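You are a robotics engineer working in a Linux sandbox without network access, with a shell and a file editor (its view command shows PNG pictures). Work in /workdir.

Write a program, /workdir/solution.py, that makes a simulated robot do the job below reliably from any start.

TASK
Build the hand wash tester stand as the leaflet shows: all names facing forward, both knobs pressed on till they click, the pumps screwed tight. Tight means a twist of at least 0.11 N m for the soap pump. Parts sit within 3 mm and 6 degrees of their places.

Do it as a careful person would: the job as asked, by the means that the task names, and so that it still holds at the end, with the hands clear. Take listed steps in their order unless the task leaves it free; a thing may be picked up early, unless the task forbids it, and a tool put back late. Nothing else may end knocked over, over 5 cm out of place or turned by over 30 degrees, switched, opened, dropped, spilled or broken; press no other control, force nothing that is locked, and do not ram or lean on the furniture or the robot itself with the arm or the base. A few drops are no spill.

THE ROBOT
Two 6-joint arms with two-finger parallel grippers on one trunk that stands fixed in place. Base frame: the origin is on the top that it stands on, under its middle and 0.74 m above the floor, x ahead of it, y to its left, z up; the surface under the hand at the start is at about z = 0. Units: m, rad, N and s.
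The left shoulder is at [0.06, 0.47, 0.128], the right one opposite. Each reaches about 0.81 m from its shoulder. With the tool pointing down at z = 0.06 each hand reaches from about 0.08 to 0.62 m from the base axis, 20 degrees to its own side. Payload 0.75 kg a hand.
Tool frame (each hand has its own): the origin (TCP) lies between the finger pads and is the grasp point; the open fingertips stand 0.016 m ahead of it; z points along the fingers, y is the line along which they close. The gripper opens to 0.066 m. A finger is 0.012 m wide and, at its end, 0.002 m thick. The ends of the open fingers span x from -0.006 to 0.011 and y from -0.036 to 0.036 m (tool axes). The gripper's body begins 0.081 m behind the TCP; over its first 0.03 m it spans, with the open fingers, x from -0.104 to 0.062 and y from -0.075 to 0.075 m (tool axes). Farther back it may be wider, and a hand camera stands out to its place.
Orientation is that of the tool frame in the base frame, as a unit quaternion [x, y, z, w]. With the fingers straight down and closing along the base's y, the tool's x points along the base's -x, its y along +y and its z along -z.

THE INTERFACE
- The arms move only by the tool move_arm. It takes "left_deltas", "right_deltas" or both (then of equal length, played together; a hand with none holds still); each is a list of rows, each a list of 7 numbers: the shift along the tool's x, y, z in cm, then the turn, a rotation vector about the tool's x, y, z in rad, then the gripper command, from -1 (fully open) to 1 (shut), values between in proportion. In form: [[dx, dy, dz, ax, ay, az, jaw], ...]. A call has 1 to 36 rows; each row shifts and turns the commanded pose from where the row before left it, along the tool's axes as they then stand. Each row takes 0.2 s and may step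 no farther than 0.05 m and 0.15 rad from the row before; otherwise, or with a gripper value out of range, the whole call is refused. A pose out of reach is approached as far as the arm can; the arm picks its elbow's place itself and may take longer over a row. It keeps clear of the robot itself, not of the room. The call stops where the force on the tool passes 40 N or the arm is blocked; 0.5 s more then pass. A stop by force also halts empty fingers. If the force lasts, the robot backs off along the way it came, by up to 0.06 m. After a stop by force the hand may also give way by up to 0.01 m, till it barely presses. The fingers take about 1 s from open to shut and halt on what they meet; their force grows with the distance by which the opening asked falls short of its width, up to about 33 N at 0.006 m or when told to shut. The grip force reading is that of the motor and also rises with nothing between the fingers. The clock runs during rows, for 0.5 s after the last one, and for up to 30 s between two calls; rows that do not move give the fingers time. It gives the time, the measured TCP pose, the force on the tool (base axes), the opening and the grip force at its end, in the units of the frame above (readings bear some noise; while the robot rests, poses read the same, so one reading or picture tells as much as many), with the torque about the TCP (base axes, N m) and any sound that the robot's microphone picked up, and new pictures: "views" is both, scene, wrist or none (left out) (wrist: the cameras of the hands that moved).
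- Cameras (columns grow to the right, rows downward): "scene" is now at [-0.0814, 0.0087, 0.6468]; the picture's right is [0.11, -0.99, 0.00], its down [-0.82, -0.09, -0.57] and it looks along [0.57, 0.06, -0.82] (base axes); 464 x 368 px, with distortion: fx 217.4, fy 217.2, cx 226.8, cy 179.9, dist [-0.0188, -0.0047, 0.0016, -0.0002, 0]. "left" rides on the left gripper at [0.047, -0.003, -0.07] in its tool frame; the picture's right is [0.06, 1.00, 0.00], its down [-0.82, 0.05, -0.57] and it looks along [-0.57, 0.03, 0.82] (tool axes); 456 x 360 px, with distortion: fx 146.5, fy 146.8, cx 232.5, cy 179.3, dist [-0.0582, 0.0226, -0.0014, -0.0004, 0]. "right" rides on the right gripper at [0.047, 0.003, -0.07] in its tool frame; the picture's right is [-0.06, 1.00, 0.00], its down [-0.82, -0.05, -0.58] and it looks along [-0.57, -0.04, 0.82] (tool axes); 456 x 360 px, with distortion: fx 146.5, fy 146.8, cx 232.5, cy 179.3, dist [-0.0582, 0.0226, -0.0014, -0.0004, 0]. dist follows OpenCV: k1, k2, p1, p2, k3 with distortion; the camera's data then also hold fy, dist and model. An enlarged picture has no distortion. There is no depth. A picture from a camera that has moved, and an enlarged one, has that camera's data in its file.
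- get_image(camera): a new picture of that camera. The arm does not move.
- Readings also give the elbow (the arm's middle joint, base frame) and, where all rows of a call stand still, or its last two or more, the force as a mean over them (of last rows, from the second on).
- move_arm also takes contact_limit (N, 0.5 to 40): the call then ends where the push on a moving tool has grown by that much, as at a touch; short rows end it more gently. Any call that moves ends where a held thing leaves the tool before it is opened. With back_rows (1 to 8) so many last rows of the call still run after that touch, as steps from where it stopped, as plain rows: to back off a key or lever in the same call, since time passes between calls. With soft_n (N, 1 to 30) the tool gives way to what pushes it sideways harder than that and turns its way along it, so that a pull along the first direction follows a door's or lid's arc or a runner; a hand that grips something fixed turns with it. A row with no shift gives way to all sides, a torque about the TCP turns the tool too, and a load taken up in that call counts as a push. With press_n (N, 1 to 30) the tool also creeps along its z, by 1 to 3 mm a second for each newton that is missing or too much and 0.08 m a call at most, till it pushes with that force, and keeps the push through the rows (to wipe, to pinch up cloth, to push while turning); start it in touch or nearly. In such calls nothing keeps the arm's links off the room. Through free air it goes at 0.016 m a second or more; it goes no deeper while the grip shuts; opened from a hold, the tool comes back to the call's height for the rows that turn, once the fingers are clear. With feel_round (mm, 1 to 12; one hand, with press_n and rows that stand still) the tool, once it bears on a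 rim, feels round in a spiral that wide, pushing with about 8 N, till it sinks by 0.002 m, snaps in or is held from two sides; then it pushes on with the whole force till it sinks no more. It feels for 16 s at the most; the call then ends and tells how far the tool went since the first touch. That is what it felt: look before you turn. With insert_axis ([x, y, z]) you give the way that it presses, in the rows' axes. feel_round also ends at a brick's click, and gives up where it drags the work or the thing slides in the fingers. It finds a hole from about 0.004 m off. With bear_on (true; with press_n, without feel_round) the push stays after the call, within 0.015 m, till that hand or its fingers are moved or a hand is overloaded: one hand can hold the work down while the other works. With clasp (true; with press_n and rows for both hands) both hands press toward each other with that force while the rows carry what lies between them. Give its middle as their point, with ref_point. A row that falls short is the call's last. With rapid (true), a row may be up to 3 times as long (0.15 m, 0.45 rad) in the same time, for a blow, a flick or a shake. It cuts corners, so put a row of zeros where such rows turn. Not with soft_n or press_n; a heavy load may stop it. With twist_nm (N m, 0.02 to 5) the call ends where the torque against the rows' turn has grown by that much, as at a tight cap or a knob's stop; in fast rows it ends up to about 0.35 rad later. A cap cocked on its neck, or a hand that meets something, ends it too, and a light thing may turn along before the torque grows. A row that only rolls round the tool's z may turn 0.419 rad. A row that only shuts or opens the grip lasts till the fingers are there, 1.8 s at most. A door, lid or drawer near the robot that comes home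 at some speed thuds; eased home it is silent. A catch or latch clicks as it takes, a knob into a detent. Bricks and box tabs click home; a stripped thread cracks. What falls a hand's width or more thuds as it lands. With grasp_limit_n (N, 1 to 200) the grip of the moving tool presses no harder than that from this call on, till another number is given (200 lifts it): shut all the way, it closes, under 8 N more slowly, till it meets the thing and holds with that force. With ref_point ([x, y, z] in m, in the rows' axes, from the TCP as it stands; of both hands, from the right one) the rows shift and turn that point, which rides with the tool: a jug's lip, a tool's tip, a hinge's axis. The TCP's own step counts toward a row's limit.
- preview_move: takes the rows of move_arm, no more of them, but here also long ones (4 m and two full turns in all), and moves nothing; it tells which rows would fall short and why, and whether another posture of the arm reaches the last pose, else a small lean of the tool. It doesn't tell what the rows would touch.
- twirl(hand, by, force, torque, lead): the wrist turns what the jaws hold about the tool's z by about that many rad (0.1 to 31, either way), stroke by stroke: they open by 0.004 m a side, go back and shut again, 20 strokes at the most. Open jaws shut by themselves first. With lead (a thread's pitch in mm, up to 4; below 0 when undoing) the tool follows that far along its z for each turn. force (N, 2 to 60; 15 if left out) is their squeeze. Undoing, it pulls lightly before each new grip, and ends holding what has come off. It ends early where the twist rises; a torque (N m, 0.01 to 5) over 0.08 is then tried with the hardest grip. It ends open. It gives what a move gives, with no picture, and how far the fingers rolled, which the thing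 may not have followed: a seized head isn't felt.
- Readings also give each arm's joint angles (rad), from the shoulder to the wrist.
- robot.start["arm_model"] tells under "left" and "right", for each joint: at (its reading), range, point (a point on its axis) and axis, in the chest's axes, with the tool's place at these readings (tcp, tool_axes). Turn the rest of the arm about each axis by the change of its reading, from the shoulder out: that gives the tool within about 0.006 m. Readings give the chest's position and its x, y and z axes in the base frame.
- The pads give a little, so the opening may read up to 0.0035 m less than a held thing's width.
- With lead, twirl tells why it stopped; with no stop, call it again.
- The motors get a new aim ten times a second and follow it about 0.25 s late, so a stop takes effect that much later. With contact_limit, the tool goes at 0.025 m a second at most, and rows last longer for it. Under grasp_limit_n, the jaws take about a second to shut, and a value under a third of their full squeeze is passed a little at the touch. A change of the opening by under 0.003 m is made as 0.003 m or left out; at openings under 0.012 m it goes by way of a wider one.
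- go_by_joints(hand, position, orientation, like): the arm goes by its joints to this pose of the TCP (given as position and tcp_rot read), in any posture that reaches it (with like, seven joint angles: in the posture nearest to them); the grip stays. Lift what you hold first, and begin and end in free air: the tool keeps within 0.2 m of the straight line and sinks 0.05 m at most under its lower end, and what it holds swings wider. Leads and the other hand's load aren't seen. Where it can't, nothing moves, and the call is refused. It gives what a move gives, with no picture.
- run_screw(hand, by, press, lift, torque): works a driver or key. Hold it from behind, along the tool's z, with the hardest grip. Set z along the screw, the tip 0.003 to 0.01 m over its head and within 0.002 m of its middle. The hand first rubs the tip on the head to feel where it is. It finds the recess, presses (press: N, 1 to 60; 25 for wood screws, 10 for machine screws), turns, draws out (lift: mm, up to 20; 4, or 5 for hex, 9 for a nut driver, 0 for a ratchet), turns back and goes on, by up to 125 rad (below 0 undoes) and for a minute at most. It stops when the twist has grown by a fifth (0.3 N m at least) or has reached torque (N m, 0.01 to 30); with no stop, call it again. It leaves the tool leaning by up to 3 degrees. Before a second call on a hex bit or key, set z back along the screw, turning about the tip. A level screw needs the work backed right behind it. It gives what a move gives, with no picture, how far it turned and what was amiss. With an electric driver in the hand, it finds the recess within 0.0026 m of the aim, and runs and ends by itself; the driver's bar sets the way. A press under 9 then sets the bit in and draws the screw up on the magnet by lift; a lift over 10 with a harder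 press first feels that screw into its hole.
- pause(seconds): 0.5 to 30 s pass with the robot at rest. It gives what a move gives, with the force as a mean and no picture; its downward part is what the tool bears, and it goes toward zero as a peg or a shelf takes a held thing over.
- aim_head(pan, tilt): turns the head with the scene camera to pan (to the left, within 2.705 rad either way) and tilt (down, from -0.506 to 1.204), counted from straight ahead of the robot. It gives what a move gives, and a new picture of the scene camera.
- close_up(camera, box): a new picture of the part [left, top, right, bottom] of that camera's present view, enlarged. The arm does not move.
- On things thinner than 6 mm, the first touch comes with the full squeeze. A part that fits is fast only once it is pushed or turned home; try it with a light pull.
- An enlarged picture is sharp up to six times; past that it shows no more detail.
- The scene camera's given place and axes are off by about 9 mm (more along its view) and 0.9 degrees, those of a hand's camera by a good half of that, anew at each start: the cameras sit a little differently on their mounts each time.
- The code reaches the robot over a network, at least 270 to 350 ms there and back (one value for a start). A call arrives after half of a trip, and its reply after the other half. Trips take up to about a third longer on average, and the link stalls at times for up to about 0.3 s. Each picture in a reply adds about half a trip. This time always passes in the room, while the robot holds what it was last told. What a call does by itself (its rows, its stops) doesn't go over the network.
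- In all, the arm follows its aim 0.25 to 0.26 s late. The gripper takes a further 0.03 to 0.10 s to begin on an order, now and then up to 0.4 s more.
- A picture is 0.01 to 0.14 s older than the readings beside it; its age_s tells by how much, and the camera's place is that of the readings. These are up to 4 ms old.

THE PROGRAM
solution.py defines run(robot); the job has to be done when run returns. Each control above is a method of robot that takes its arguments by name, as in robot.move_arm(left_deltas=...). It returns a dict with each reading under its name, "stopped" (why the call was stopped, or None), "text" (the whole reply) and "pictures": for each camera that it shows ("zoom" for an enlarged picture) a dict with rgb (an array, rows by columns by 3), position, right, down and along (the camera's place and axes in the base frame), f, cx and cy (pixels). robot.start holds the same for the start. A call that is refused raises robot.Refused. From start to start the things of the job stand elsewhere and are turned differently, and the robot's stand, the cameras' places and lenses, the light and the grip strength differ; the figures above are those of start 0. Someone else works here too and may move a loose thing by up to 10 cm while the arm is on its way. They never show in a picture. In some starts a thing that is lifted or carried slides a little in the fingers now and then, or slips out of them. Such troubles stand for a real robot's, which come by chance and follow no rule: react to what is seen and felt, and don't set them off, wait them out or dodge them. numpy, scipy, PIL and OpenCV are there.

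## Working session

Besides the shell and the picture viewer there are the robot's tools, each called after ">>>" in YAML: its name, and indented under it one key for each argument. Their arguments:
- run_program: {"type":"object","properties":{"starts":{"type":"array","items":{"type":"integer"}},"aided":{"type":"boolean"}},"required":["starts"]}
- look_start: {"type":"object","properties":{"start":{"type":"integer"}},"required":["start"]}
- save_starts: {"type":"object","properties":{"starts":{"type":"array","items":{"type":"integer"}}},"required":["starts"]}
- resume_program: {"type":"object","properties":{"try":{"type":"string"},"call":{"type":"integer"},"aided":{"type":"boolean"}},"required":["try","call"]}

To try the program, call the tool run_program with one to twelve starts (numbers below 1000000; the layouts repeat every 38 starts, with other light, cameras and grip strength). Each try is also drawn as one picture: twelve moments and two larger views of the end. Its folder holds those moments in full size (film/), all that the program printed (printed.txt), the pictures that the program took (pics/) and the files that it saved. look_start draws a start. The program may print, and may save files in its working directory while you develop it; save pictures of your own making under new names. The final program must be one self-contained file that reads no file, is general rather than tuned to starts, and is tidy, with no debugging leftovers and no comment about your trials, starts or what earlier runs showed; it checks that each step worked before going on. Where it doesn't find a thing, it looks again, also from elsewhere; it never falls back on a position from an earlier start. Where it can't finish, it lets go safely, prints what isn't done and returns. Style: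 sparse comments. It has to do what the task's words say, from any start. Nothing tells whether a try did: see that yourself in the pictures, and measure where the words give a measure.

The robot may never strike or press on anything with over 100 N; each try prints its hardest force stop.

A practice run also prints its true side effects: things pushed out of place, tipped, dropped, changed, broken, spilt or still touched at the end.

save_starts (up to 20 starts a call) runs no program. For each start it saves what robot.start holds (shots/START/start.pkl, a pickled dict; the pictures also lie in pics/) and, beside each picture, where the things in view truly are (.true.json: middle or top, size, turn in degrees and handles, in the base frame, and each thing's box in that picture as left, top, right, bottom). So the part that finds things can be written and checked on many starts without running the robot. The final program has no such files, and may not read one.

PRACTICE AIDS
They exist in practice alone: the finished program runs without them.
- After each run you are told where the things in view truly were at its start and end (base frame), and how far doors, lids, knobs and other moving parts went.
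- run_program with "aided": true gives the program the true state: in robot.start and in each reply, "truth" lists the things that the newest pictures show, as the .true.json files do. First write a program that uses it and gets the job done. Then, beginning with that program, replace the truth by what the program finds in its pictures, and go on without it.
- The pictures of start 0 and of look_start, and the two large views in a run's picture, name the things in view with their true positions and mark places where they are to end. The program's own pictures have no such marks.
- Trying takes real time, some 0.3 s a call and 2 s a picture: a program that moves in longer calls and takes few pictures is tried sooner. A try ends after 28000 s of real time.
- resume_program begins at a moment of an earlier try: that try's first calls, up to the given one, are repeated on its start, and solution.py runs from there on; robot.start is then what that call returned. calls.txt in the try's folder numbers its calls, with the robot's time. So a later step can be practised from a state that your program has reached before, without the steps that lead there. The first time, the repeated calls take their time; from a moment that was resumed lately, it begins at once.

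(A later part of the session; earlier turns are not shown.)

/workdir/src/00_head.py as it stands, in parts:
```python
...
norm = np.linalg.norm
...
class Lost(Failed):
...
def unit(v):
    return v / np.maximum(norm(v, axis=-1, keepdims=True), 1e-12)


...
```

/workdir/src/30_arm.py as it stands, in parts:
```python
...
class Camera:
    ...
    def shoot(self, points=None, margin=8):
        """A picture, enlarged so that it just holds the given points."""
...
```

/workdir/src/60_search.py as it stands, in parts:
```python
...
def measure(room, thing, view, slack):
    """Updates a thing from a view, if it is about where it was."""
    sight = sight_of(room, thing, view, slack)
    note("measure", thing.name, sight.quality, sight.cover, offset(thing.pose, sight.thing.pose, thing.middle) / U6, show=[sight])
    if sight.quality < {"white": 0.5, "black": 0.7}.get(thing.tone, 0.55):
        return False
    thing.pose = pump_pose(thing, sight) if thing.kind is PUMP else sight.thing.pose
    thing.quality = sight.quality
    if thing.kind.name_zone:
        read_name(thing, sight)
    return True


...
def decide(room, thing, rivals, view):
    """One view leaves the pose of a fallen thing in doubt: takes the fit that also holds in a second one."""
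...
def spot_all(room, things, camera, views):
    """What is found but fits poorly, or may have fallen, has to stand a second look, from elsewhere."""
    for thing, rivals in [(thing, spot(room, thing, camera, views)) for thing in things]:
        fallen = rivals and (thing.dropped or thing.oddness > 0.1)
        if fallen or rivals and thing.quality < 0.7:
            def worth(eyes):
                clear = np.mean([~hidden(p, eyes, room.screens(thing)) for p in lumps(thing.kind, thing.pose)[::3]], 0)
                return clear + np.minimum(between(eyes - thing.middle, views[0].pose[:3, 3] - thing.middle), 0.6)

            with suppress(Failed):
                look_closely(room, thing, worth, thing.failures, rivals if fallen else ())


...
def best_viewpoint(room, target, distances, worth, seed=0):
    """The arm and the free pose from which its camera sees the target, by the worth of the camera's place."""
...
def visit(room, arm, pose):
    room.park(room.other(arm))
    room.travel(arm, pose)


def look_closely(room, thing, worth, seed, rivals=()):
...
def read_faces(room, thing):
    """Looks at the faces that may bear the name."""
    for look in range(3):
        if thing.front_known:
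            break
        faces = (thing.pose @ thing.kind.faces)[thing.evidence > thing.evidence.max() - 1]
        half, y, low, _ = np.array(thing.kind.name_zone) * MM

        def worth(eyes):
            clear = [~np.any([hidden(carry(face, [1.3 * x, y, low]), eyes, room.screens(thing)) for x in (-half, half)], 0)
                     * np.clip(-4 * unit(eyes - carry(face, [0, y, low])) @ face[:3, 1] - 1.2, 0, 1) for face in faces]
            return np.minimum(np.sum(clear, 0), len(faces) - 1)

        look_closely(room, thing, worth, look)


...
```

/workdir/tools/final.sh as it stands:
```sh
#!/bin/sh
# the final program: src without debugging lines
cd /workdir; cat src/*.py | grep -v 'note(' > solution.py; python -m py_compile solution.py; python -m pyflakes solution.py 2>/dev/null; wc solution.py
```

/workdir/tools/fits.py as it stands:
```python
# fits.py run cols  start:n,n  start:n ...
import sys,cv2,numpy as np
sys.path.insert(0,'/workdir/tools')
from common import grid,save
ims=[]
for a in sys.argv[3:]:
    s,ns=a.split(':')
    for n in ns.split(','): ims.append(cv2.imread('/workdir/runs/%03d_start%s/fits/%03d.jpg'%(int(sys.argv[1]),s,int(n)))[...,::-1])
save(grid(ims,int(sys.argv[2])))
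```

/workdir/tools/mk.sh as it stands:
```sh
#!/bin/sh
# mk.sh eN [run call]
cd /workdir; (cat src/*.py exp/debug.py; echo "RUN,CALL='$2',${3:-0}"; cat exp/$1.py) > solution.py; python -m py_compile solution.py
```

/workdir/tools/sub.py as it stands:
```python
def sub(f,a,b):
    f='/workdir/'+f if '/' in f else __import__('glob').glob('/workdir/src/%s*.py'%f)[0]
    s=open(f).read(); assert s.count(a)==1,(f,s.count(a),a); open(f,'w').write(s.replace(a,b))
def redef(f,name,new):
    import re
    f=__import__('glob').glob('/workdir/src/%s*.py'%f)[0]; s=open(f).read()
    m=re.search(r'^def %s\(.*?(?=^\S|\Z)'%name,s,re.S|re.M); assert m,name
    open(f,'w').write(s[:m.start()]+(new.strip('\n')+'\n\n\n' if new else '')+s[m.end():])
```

```bash
cd /workdir; grep -n -E "green bottle|FAILED" runs/046_start356/debug.txt | cut -c1-170 | head -90
```

```text
24:[58 122s] spot green bottle [(1.0, 0), (1.0, 0), (1.0, 0)]
25:[59 122s]#16 measure green bottle 1.0 1.0 [ 0.27  0.14 -0.08 -0.02 -0.15  0.17]
115:[129 380s] FAILED yellow bottle the name on the yellow bottle doesn't face forward
118:[136 395s]#56 measure green bottle 1.0 1.0 [-1.53  0.43  0.38  0.22  0.3   1.04]
120:[136 395s] take green bottle left [0.32 0.46 0.05] [ 0.  0. -1.]
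121:[138 402s]#57 measure green bottle 0.986 1.0 [ 0.46 -0.33  0.1   0.14  0.13 -0.07]
123:[141 410s] gripped green bottle 40.8 32.9
124:[143 412s]#58 held green bottle 0.969 63 [-1.42 -0.47 23.92  0.75 -0.49  0.04]
125:[143 412s] SPOILT green bottle
128:[145 423s]#59 held green bottle 0.97 64 [-0.05 -0.09 -0.17  0.07  0.05  0.02]
129:[151 434s]#60 measure green bottle 1.0 1.0 [ 0.48  1.14 -0.32 -0.07 -0.1  -0.1 ]
131:[154 437s]#62 measure green bottle 0.933 1.0 [ 0.66  0.4  -0.16  0.11 -0.09  0.37]
175:[201 548s] take green bottle left [0.32 0.33 0.05] [ 0.  0. -1.]
176:[203 555s]#82 measure green bottle 1.0 1.0 [-0.73 -0.39  0.22  0.05 -0.02 -0.29]
178:[206 564s] gripped green bottle 40.8 32.8
179:[208 566s]#83 held green bottle 0.973 73 [-1.   -0.36 -0.41  0.03  0.06  0.01]
181:[210 571s]#84 held green bottle 0.853 64 [ 0.26  0.13 -0.11 -0.    0.12  0.02]
183:[212 574s]#86 held green bottle 0.813 61 [-0.01  0.05  0.05 -0.01  0.05  0.01]
188:[220 588s]#89 seated green bottle 0.877 0.837 [ 0.02  0.16 -0.12 -0.09 -0.03 -0.03]
191:[223 593s]#91 measure green bottle 0.839 0.774 [ 0.41  0.03  0.25 -0.07 -0.02  0.52]
193:[223 593s] name green bottle [0.45 0.   3.   0.  ]
194:[225 598s]#92 measure green bottle 0.773 0.772 [-0.5  -0.15 -0.28  0.06 -0.07 -0.57]
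196:[225 598s] name after green bottle [-1.55  0.    1.35  0.  ]
197:[225 598s] FAILED green bottle the name on the green bottle doesn't face forward
224:[255 666s] FAILED purple bottle the name on the purple bottle doesn't face forward
227:[259 674s] take green bottle left [0.29 0.09 0.06] [ 0.  0. -1.]
228:[261 680s]#107 measure green bottle 0.824 0.825 [ 0.17 -0.54 -0.05 -1.7   0.22 -0.02]
230:[264 688s] gripped green bottle 40.8 32.8
231:[266 691s]#108 held green bottle 0.697 53 [-0.84 -0.49 -0.56 -0.11  0.06  0.02]
233:[268 699s]#109 held green bottle 0.711 54 [-0.02 -0.06 -0.06 -0.02  0.04  0.04]
235:[270 702s]#111 held green bottle 0.697 53 [-0.01  0.    0.01 -0.02  0.03  0.03]
241:[278 719s]#114 seated green bottle 0.891 0.838 [-0.06  0.42  0.18 -0.03 -0.07 -0.01]
244:[281 725s]#116 measure green bottle 0.806 0.774 [ 0.36  0.56  0.3  -0.16 -0.03  0.42]
246:[281 725s] name green bottle [ 0.45  0.   -2.    0.  ]
247:[283 732s]#117 measure green bottle 0.542 0.744 [-1.25 -0.53 -0.21  0.04 -0.06 -0.58]
248:[283 732s] FAILED green bottle the green bottle isn't where it was
250:[295 744s] spot green bottle [(0.81, 1), (0.58, 0), (0.75, 1)]
251:[296 744s]#119 measure green bottle 0.563 1.0 [-1.32  0.36 -0.3   0.82  3.45  1.31]
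252:[298 770s] decided green bottle False [0.57, 0.57, 0.65, 0.65] [294.39  91.69  55.22] [-0. -0.  1.]
253:[298 770s]#120 measure green bottle 0.92 0.77 [ 0.01 -0.   -0.05  0.06  0.03 -0.06]
256:[300 780s]#121 measure green bottle 0.543 0.744 [-0.89 -0.02 -0.    0.06 -0.16 -0.26]
257:[300 780s] FAILED green bottle the green bottle isn't where it was
259:[312 791s] spot green bottle [(0.57, 0), (0.76, 1), (0.76, 1)]
260:[313 791s]#123 measure green bottle 0.841 0.773 [ 0.27 -0.35  0.14 -0.11 -0.03 -1.99]
262:[315 816s] decided green bottle False [0.51, 0.51, 0.63, 0.63] [294.77  91.79  55.25] [ 0. -0.  1.]
263:[315 816s]#124 measure green bottle 0.711 0.841 [-0.01  0.02 -0.    0.07  0.03 -0.05]
265:[317 824s]#125 measure green bottle 0.524 0.744 [-1.16 -0.23 -0.06  0.07 -0.04 -0.47]
266:[317 824s] FAILED green bottle the green bottle isn't where it was
268:[329 836s] spot green bottle [(0.57, 0), (0.79, 1), (0.77, 1)]
269:[330 836s]#127 measure green bottle 0.81 0.773 [ 0.27 -0.41  0.13 -0.1  -0.03 -2.23]
271:[332 859s] decided green bottle False [0.6, 0.6, 0.71, 0.71] [294.34  92.46  55.5 ] [ 0. -0.  1.]
272:[332 859s]#128 measure green bottle 0.581 0.816 [-0.01  0.02  0.    0.1   0.03 -0.05]
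274:[334 867s]#129 measure green bottle 0.537 0.744 [-0.67 -0.69 -0.38 -0.06 -0.05 -0.43]
275:[334 867s] FAILED green bottle the green bottle isn't where it was
277:[346 878s] spot green bottle [(0.57, 0), (0.77, 1), (0.76, 1)]
278:[347 878s]#131 measure green bottle 0.873 0.773 [ 0.28 -0.31  0.14 -0.09 -0.02 -1.8 ]
280:[349 903s] decided green bottle False [0.48, 0.48, 0.58, 0.58] [294.47  91.92  54.96] [ 0. -0.  1.]
281:[349 903s]#132 measure green bottle 0.814 0.746 [-0.02  0.01 -0.04  0.12  0.05 -0.09]
283:[351 910s]#133 measure green bottle 0.519 0.744 [-0.79 -0.2   0.11  0.05 -0.1  -0.15]
284:[351 910s] FAILED green bottle the green bottle isn't where it was
286:[363 922s] spot green bottle [(0.57, 0), (0.77, 1), (0.75, 1)]
287:[364 922s]#135 measure green bottle 0.841 0.773 [ 0.38 -0.25  0.17 -0.07 -0.01 -1.76]
289:[366 946s] decided green bottle False [0.45, 0.45, 0.51, 0.51] [294.28  91.73  55.21] [ 0. -0.  1.]
290:[366 946s]#136 measure green bottle 0.719 0.771 [-0.02  0.05  0.01  0.08  0.05 -0.28]
293:[366 946s] take green bottle left [0.29 0.09 0.06] [ 0. -0. -1.]
294:[368 956s]#137 measure green bottle 0.875 0.839 [0.36 0.29 0.11 0.09 0.06 0.05]
296:[371 965s] gripped green bottle 40.8 32.7
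297:[373 968s]#138 held green bottle 0.923 72 [ 0.81 -0.4  -0.17 -0.13  0.01  0.  ]
299:[375 970s]#139 held green bottle 0.936 73 [ 0.04 -0.04 -0.03 -0.09 -0.03  0.  ]
301:[377 972s]#141 held green bottle 0.91 71 [-0.01  0.01 -0.02 -0.08 -0.04 -0.  ]
306:[385 986s]#144 seated green bottle 0.87 0.837 [ 0.07 -0.24  0.05  0.   -0.08  0.02]
309:[388 991s]#146 measure green bottle 0.823 0.774 [ 0.45 -0.09  0.24 -0.15 -0.05  0.51]
311:[388 991s] name green bottle [ 0.45  0.   -2.    0.  ]
312:[390 999s]#147 measure green bottle 0.53 0.744 [-1.03 -0.44 -0.09  0.03 -0.08 -0.64]
313:[390 999s] FAILED green bottle the green bottle isn't where it was
315:[402 1010s] spot green bottle [(0.74, 1), (0.73, 1), (0.75, 1)]
316:[403 1010s]#149 measure green bottle 0.688 1.0 [ 0.5   0.33 -1.34 -0.48  0.25 -0.18]
318:[405 1038s] decided green bottle False [0.41, 0.41, 0.41, 0.48] [295.05  90.84  55.53] [ 0. -0.  1.]
319:[405 1038s]#150 measure green bottle 0.723 0.776 [ 0.03 -0.04 -0.07  0.05  0.04 -0.2 ]
322:[407 1049s]#151 measure green bottle 0.524 0.744 [-1.46  0.03 -0.21  0.04 -0.11 -0.29]
323:[407 1049s] FAILED green bottle the green bottle isn't where it was
325:[419 1060s] spot green bottle [(0.79, 1), (0.74, 1), (0.54, 0)]
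326:[420 1060s]#153 measure green bottle 0.544 0.974 [-1.46  1.21 -1.42  2.8   5.94  1.61]
327:[421 1060s]#154 measure green bottle 0.688 1.0 [ 0.46  0.41 -1.3  -0.15  0.27 -0.24]
329:[423 1086s] decided green bottle False [0.09, 0.37, 0.45, 0.45] [294.61  90.89  55.04] [ 0. -0.  1.]
330:[423 1086s]#155 measure green bottle 0.667 0.768 [-0.05 -0.   -0.04  0.05  0.04 -0.25]
332:[425 1094s]#156 measure green bottle 0.549 0.744 [-0.8   0.12  0.11  0.14  0.02 -0.54]
333:[425 1094s] FAILED green bottle the green bottle isn't where it was
335:[437 1106s] spot green bottle [(0.55, 0), (0.73, 1), (0.72, 1)]
336:[438 1106s]#158 measure green bottle 0.841 0.773 [ 0.46 -0.42  0.18 -0.1  -0.03 -2.2 ]
```

```bash
cd /workdir && python tools/fits.py 046 4 356:117,121,125,147,92,116,120,156 && echo ok
```

```text
ok
```

View /workdir/view/a.png

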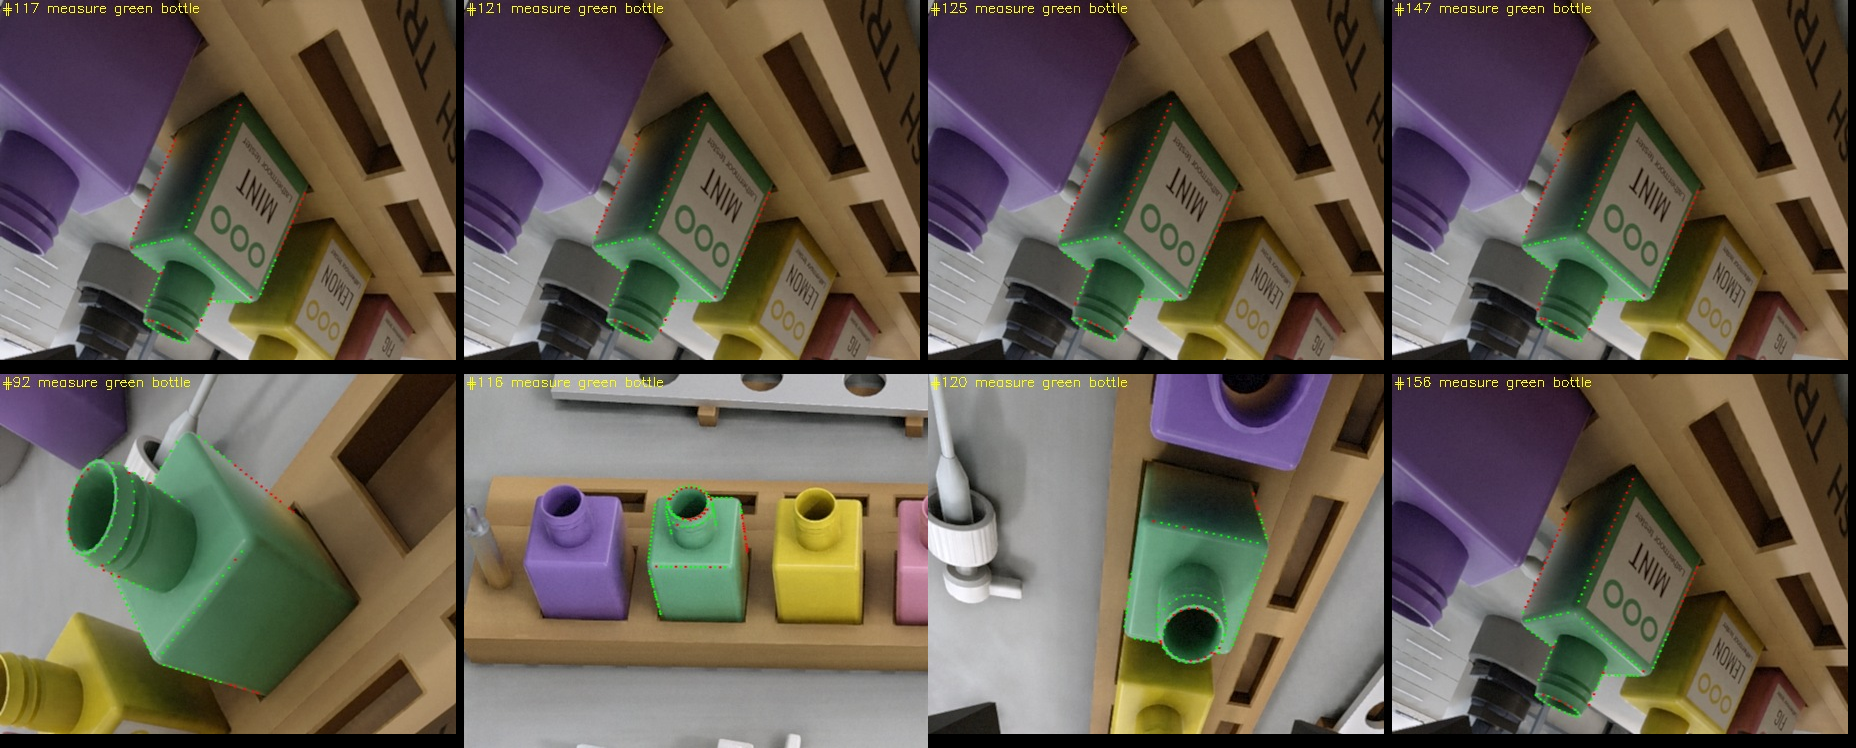

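```bash
cd /workdir && grep -n "measure(" src/*.py | cut -c1-160; python - <<'E'
exec(open('/workdir/tools/sub.py').read())
redef('60','look_closely','''def look_closely(room, thing, worth, attempt, rivals=()):
    """Measures a thing with a hand's camera; each further attempt favours another side."""
    side = np.random.default_rng(attempt).normal(0, 0.2 * bool(attempt), 3)

    def merit(eyes):
        return worth(eyes) + unit(eyes - thing.middle) @ side - norm(eyes - thing.middle, axis=1)

    arm, pose = best_viewpoint(room, thing.middle, (0.17, 0.4), merit, attempt)
    visit(room, arm, pose)
    view = arm.shoot(thing.corners, 20 if rivals else 8)
    if rivals:
        decide(room, thing, rivals, view)
    if not measure(room, thing, view, 4) and not thing.placed:
        raise Lost(thing)
''')
sub('60','look_closely(room, thing, worth, look)','look_closely(room, thing, worth, look + 3 * thing.failures)')
sub('60','''.get(thing.tone, 0.55):''','''.get(thing.tone, 0.4 if thing.placed else 0.55):''')
E
cat src/85_screwing.py
```

```text
src/60_search.py:167:def measure(room, thing, view, slack):
src/60_search.py:214:        if measure(room, thing, camera.shoot(thing.corners), 2):
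src/60_search.py:282:    if not measure(room, thing, view, 4):
src/60_search.py:435:        if not alike > 0.9 and not measure(room, thing, room.head.shoot(thing.corners), 5):
src/80_handling.py:64:    if not measure(room, thing, arm.shoot(thing.corners, 25), 6):
src/80_handling.py:214:    if not measure(room, thing, arm.shoot(thing.corners, 25), 5):
src/80_handling.py:244:    measure(room, thing, room.head.shoot(thing.corners, 4), 1)
# ---------------------------------------------------------------- screwing pumps on

THREAD, PITCH, COLLAR, GAPE = 4 * np.pi, 0.004 / (2 * np.pi), 0.022, 0.048
SNUG, TIGHT = 0.16, 0.24  # N m; well over the 0.11 asked for, as the wrist's friction blurs the reading
OVERRUN, FORWARD = 2 * DEG, 5 * DEG  # a tight pump has gone a little past two turns; its nozzle may be this far off
ABOVE = shift(0.05 * Z)


def nozzle_angle(pump):
    """How far the nozzle of a pump on the stand is turned from the front, anticlockwise."""
    return wrap(heading(pump.seat[:3, 0]) + (pump.nozzle or 0))


def advance(room, pump, angle, threaded):
    """Books a clockwise turn of a pump on the stand."""
    pump.wound = max(pump.wound + angle * threaded, 0)
    height = THREAD_TOP * MM - min(pump.wound, THREAD) * PITCH
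    pump.seat = shift((*pump.seat[:2, 3], height)) @ spin(Z, nozzle_angle(pump) - angle)
    pump.pose, pump.nozzle = room.base.pose @ pump.seat, 0


def see_pump(room, arm, pump):
    """Looks down on a pump on its bottle: where its nozzle points, and whether it sits straight."""
    look_at_stand(room, arm)
    advance(room, pump, 0, False)
    view, screens = arm.shoot(carry(pump.pose, cage(26, 26, 0, 42, 0, 2)[:, :3])), room.screens(pump)
    spread, tries = ((1.5, 1.5, 3, 1, 1, 0), 16) if pump.wound > 5 else ((2.5, 2.5, 4, 8, 8, 0), 60)
    body = fit_from_many(Sight(view, PUMP.shape, "white", Guess(pump.pose, spread), screens=screens), tries)
    find_nozzle(pump, body)
    guess = Guess(body.thing.pose @ spin(Z, pump.nozzle or 0), (1, 1, 1, 1, 1, 8))
    whole = Sight(view, pump_shape(0), "white", guess, screens=screens)
    fit([whole], (2, 1.2, 0.8))
    error, pump.nozzle = offset(pump.pose, whole.thing.pose, pump.pose[:3, 3]), 0
    note("pump", body.share, whole.share, error / U6, show=[whole])
    pump.crooked |= whole.share < 0.45 or between(whole.thing.pose[:3, 2], Z) > 6 * DEG
    if whole.share > 0.45 or not pump.wound:
        advance(room, pump, -error[5], pump.wound > 0)


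def over_collar(room, arm, pump, aiming, way=1):
    """Where to grip the collar, beside the nozzle, and by how much the wrist has to roll to bring that to the front."""
    angles = heading(pump.pose[:3, 1]) + (pump.nozzle or 0) + np.add.outer([0, np.pi], np.linspace(-0.3, 0.3, 13)).ravel()
    tools, q = from_above(room, arm, pump, COLLAR, angles, GAPE)
    if not len(tools):
        raise Failed("no hand reaches over that pump")
    rolls = (nozzle_angle(pump) - OVERRUN) % (2 * np.pi) - np.array([0, 2 * np.pi])
    grips = [(max(wrist, 0.5 - wrist, abs(wrist + angle)) + 0.2 * abs(angle) if aiming else way * wrist, tool, angle)
             for tool, wrist in zip(tools, q[:, 5]) for angle in rolls]
    return min(grips, key=lambda grip: grip[0])[1:]


def on_collar(arm):
    return 0.026 < arm.opening < 0.033


def take_collar(room, arm, tool, force):
    room.travel(arm, ABOVE @ tool, 0.008)
    reach_in(arm, tool, GAPE, 0.045)
    arm.grip(0, grasp_limit_n=force)
    note("collar", arm.opening * 1000, (arm.pose - tool)[:3, 3] / MM)
    if not on_collar(arm):
        raise Failed("the fingers missed the pump's collar")


def leave_collar(room, arm, pump):
    let_go(arm, 0.05, PAST_NOZZLE)
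    arm.grip(OPEN)
    see_pump(room, arm, pump)


def stroke_left(arm):
    return JOINT_HIGH[5] - 0.02 + arm.zero[5] - arm.q[5]


def roll(room, arm, pump, angle, pace, twist):
    """Turns the gripped collar along its thread. True if that ends because the twist has grown by so much."""
    start = arm.q[5]
    angle = np.clip(angle, JOINT_LOW[5] + arm.zero[5] - start, stroke_left(arm))
    settling = [] if pump.wound else [0] * 5
    angles = settling + list(np.linspace(0, angle, int(abs(angle) / pace) + 4)[1:])
    reply = arm.press(3, angles, twist_nm=twist, ref_point=PADS.tolist())
    advance(room, pump, arm.q[5] - start, True)
    note("rolled", arm.q[5] - start, pump.wound, (carry(arm.pose, PADS) - pump.pose[:3, 3] - COLLAR * Z) / MM, arm.reading("torque")[2])
    if arm.opening < 0.026:
        raise Failed("the fingers came off the pump")
    return "torque" in (reply["stopped"] or "")


def reseat(room, arm, pump, angle):
    """Takes the gripped pump off its thread, turns it clockwise by the angle and sets it on again."""
    start, place = arm.pose, pump.pose

    def tool_at(height, angle):
        return place @ shift(height * Z) @ spin(Z, -angle) @ inv(arm.grasp)

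    arm.held, arm.grasp, pump.crooked = pump, inv(start) @ place, True
    arm.grasp[1, 3] = 0
    try:
        arm.glide(tool_at(0.007, 0), step=0.003)
        back = max(-0.5, JOINT_LOW[5] - 0.05 - arm.q[5])
        arm.glide(tool_at(0.009, back), start=tool_at(0.007, 0))
        note("pulled", (arm.pose - start)[2, 3] / MM, arm.reading("contact_force"))
        if (arm.pose - start)[2, 3] < 0.003:
            raise Failed("the pump doesn't come off its thread")
        top = tool_at(0.02, angle)
        arm.glide(*[tool_at(0.026, a) for a in np.linspace(back, angle, 7)], top, dwell=2)
        arm.learn(top)
        advance(room, pump, angle, False)
        pump.crooked = not feel_in(arm, pump.pose, top, 6)
    finally:
        arm.held = None


def wind(room, arm, pump):
    """One stroke with the collar gripped: fast while the thread runs free, slowly at its end. True if it is tight."""
    early = pump.wound < THREAD - 0.45 and roll(room, arm, pump, THREAD - 0.3 - pump.wound, 0.12, SNUG)
    twist = SNUG if pump.wound < THREAD - 1 else TIGHT
    if twist == TIGHT:
        arm.grip(0, grasp_limit_n=200)
    start, stops = carry(arm.pose, PADS), 0
    while stops < 2:
        if stroke_left(arm) < 0.3 or norm((carry(arm.pose, PADS) - start)[:2]) > 0.003:  # slipping pads roll aside
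            return False
        stops = stops + 1 if roll(room, arm, pump, np.clip(THREAD + 0.22 - pump.wound, 0.3, 0.55), 0.037, twist) else 0
    if early and pump.wound < 0.4 * THREAD:
        roll(room, arm, pump, -pump.wound, 0.08, 0.14)
        pump.wound, pump.crooked = 0, True
        raise Failed("the pump jams on its thread")
    return True


def unscrew(room, arm, pump):
    """Turns a tight pump back to the start of its thread, from where it can be set on anew."""
    pump.wound, pump.aimings, pump.crooked = THREAD, 0, True
    for _ in range(6):
        tight = pump.wound > THREAD - 0.3
        take_collar(room, arm, over_collar(room, arm, pump, False, -1)[0], 200 if tight else 20)
        if tight:
            roll(room, arm, pump, -0.4, 0.037, 3 * TIGHT)
        roll(room, arm, pump, 0.05 - pump.wound, 0.12, TIGHT)
        leave_collar(room, arm, pump)
        if pump.wound < 0.2:
            pump.wound = 0
            return


def screw(room, pump):
    """Screws a pump tight, with a new grip for each stroke. It starts facing forward, so it mostly ends that way too."""
    arm = nearest_arm(room, pump, COLLAR, GAPE)
    arm.jaw = OPEN
    visit(room, arm, ABOVE @ over_collar(room, arm, pump, not pump.wound)[0])
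    see_pump(room, arm, pump)
    for stroke in range(13):
        askew = pump.aimings < 4 and abs(nozzle_angle(pump) - OVERRUN) > (3 + pump.aimings ** 2) * DEG
        aiming = not pump.wound and (askew or pump.crooked and stroke < 3)
        note("stroke", nozzle_angle(pump) / DEG, pump.wound, aiming)
        tool, angle = over_collar(room, arm, pump, aiming)
        take_collar(room, arm, tool, 200 if aiming else 20)
        if aiming:
            pump.aimings += 1
            reseat(room, arm, pump, angle)
        tight = not aiming and wind(room, arm, pump)
        leave_collar(room, arm, pump)
        if tight:
            pump.tightenings += 1
            pump.done = abs(nozzle_angle(pump)) < FORWARD or pump.tightenings > 2
            note("tight", nozzle_angle(pump) / DEG, pump.tightenings)
            if not pump.done:
                unscrew(room, arm, pump)
            return
    raise Failed("the pump doesn't get tight")
```

```bash
cd /workdir && tools/mk.sh e16
```

```text
(no output)
```

>>> run_program:
  starts: [356,389,394]
  aided: true

```text
start 356: the program ran to its end; ended at 1273 s after 520 calls; force stops 0; side effects: none; picture: runs/047_start356/film.png
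truly, at the start (base frame, m): tester base middle [0.304, 0.06, 0.048], turned 90.0 degrees; pink tester bottle middle [0.317, 0.269, 0.047], turned 94.0 degrees; pink scent tile middle [0.121, 0.121, 0.015], turned 2.0 degrees; yellow tester bottle middle [0.228, 0.333, 0.047], turned 40.0 degrees; yellow scent tile middle [0.26, 0.251, 0.015], turned 120.0 degrees; green tester bottle middle [0.321, 0.455, 0.047], turned 52.0 degrees; green scent tile middle [0.406, 0.274, 0.015], turned 28.0 degrees; purple tester bottle middle [0.119, 0.029, 0.047], turned -152.0 degrees; purple scent tile middle [0.194, 0.237, 0.015], turned 8.0 degrees; locking bar middle [0.434, 0.04, 0.015], turned -93.0 degrees; soap pump middle [0.213, -0.347, 0.019], turned 97.0 degrees; soap pump middle [0.197, 0.091, 0.019], turned -53.0 degrees; soap pump middle [0.227, -0.151, 0.019], turned -151.0 degrees; locking knob middle [0.173, -0.066, 0.009], turned -61.0 degrees; locking knob middle [0.127, -0.147, 0.009], turned -93.0 degrees; bar rest middle [0.434, 0.04, 0.006], turned -93.0 degrees
truly, at the end (base frame, m): tester base middle [0.304, 0.059, 0.048], turned 89.0 degrees; pink tester bottle middle [0.287, -0.031, 0.055], turned 90.0 degrees; pink scent tile middle [0.338, -0.031, 0.031], turned 90.0 degrees; yellow tester bottle middle [0.288, 0.029, 0.055], turned 89.0 degrees; yellow scent tile middle [0.339, 0.028, 0.031], turned 89.0 degrees; green tester bottle middle [0.288, 0.089, 0.055], turned 89.0 degrees; green scent tile middle [0.34, 0.088, 0.031], turned 89.0 degrees; purple tester bottle middle [0.289, 0.149, 0.055], turned 89.0 degrees; purple scent tile middle [0.34, 0.148, 0.031], turned 90.0 degrees; locking bar middle [0.434, 0.04, 0.015], turned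 -93.0 degrees; soap pump middle [0.427, -0.269, 0.019], turned 36.0 degrees; soap pump middle [0.213, -0.347, 0.019], turned 97.0 degrees; soap pump middle [0.197, 0.091, 0.019], turned -53.0 degrees; soap pump middle [0.227, -0.151, 0.019], turned -151.0 degrees; locking knob middle [0.173, -0.066, 0.009], turned -61.0 degrees; locking knob middle [0.127, -0.147, 0.009], turned -93.0 degrees
yellow bottle: the name on the yellow bottle doesn't face forward
green bottle: the name on the green bottle doesn't face forward
purple bottle: the name on the purple bottle doesn't face forward
green tile: the name on the green tile doesn't face forward
purple tile: the name on the purple tile doesn't face forward
green tile: the green tile needs another grasp
green tile: the green tile needs another grasp
green tile: the green tile needs another grasp
Not done: bar, knob, knob, pump, pump, pump, pump, the last check

start 389: the program ran to its end; ended at 1273 s after 513 calls; force stops 0; side effects: none; picture: runs/047_start389/film.png
truly, at the start (base frame, m): tester base middle [0.241, 0.015, 0.048], turned 175.0 degrees; pink tester bottle middle [0.506, 0.394, 0.047], turned -93.0 degrees; pink scent tile middle [0.246, 0.355, 0.015], turned 159.0 degrees; yellow tester bottle middle [0.359, 0.204, 0.047], turned -15.0 degrees; yellow scent tile middle [0.523, 0.264, 0.015], turned 40.0 degrees; green tester bottle middle [0.284, 0.218, 0.047], turned -94.0 degrees; green scent tile middle [0.176, 0.15, 0.015], turned 1.0 degrees; purple tester bottle middle [0.158, 0.355, 0.047], turned -55.0 degrees; purple scent tile middle [0.265, 0.119, 0.015], turned 75.0 degrees; locking bar middle [0.453, 0.002, 0.015], turned -91.0 degrees; soap pump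 middle [0.153, -0.274, 0.019], turned 80.0 degrees; soap pump middle [0.47, -0.198, 0.019], turned 107.0 degrees; soap pump middle [0.215, -0.126, 0.019], turned -51.0 degrees; soap pump middle [0.519, -0.294, 0.019], turned 45.0 degrees; locking knob middle [0.265, -0.084, 0.009], turned 125.0 degrees; locking knob middle [0.105, -0.132, 0.009], turned 12.0 degrees
truly, at the end (base frame, m): tester base middle [0.241, 0.014, 0.048], turned 175.0 degrees; pink tester bottle middle [0.33, -0.01, 0.055], turned 175.0 degrees; pink scent tile middle [0.334, 0.041, 0.031], turned 175.0 degrees; yellow tester bottle middle [0.27, -0.004, 0.055], turned 175.0 degrees; yellow scent tile middle [0.274, 0.046, 0.031], turned 175.0 degrees; green tester bottle middle [0.211, 0.001, 0.055], turned 175.0 degrees; green scent tile middle [0.214, 0.051, 0.031], turned 176.0 degrees; purple tester bottle middle [0.151, 0.006, 0.055], turned 175.0 degrees; purple scent tile middle [0.155, 0.057, 0.031], turned 175.0 degrees; locking bar middle [0.453, 0.002, 0.015], turned -91.0 degrees; soap pump middle [0.153, -0.274, 0.019], turned 80.0 degrees; soap pump middle [0.47, -0.198, 0.019], turned 107.0 degrees; soap pump middle [0.215, -0.126, 0.019], turned -51.0 degrees; soap pump middle [0.519, -0.294, 0.019], turned 45.0 degrees; locking knob middle [0.265, -0.084, 0.009], turned 125.0 degrees; locking knob middle [0.105, -0.132, 0.009], turned 12.0 degrees
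yellow bottle: the name on the yellow bottle doesn't face forward
green bottle: the name on the green bottle doesn't face forward
purple bottle: the name on the purple bottle doesn't face forward
purple bottle: the purple bottle isn't where it was
green tile: the name on the green tile doesn't face forward
purple tile: the name on the purple tile doesn't face forward
purple tile: the purple tile needs another grasp
Not done: bar, knob, knob, pump, pump, pump, pump, the last check

start 394: the program ran to its end; ended at 1329 s after 511 calls; force stops 0; side effects: none; picture: runs/047_start394/film.png
truly, at the start (base frame, m): tester base middle [0.304, 0.06, 0.048], turned 90.0 degrees; pink tester bottle middle [0.317, 0.269, 0.047], turned 94.0 degrees; pink scent tile middle [0.121, 0.121, 0.015], turned 2.0 degrees; yellow tester bottle middle [0.228, 0.333, 0.047], turned 40.0 degrees; yellow scent tile middle [0.26, 0.251, 0.015], turned 120.0 degrees; green tester bottle middle [0.321, 0.455, 0.047], turned 52.0 degrees; green scent tile middle [0.406, 0.274, 0.015], turned 28.0 degrees; purple tester bottle middle [0.119, 0.029, 0.047], turned -152.0 degrees; purple scent tile middle [0.194, 0.237, 0.015], turned 8.0 degrees; locking bar middle [0.434, 0.04, 0.015], turned -93.0 degrees; soap pump middle [0.427, -0.269, 0.019], turned 36.0 degrees; soap pump middle [0.213, -0.347, 0.019], turned 97.0 degrees; soap pump middle [0.197, 0.091, 0.019], turned -53.0 degrees; soap pump middle [0.227, -0.151, 0.019], turned -151.0 degrees; locking knob middle [0.173, -0.066, 0.009], turned -61.0 degrees; locking knob middle [0.127, -0.147, 0.009], turned -93.0 degrees
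truly, at the end (base frame, m): tester base middle [0.302, 0.059, 0.048], turned 90.0 degrees; pink tester bottle middle [0.287, -0.031, 0.055], turned 90.0 degrees; pink scent tile middle [0.337, -0.03, 0.031], turned 90.0 degrees; yellow tester bottle middle [0.286, 0.029, 0.055], turned 90.0 degrees; yellow scent tile middle [0.337, 0.029, 0.031], turned 90.0 degrees; green tester bottle middle [0.286, 0.09, 0.055], turned 90.0 degrees; green scent tile middle [0.338, 0.09, 0.031], turned 89.0 degrees; purple tester bottle middle [0.287, 0.149, 0.055], turned 90.0 degrees; purple scent tile middle [0.338, 0.149, 0.031], turned 90.0 degrees; locking bar middle [0.434, 0.04, 0.015], turned -93.0 degrees; soap pump middle [0.427, -0.269, 0.019], turned 36.0 degrees; soap pump middle [0.213, -0.347, 0.019], turned 97.0 degrees; soap pump middle [0.197, 0.091, 0.019], turned -53.0 degrees; soap pump middle [0.227, -0.151, 0.019], turned -151.0 degrees; locking knob middle [0.173, -0.066, 0.009], turned -61.0 degrees; locking knob middle [0.127, -0.147, 0.009], turned -93.0 degrees
yellow bottle: the name on the yellow bottle doesn't face forward
green bottle: the name on the green bottle doesn't face forward
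purple bottle: the name on the purple bottle doesn't face forward
green tile: the name on the green tile doesn't face forward
purple tile: the name on the purple tile doesn't face forward
purple tile: the purple tile has slid in the fingers
Not done: bar, knob, knob, pump, pump, pump, pump, the last check
```

```bash
cd /workdir && tools/final.sh && python tools/unused.py; cp solution.py bak/final_048.py; rm -rf bak/src_048; cp -r src bak/src_048; grep -c "" solution.py; grep -n -E "note\(|checkpoint|finale|truth|open\(" solution.py
```

```text
  2361  14029 111893 solution.py
unused names {'_'}
undefined set() unused imports set()
attrs never read set()
long Counter({120: 20})
2361
```

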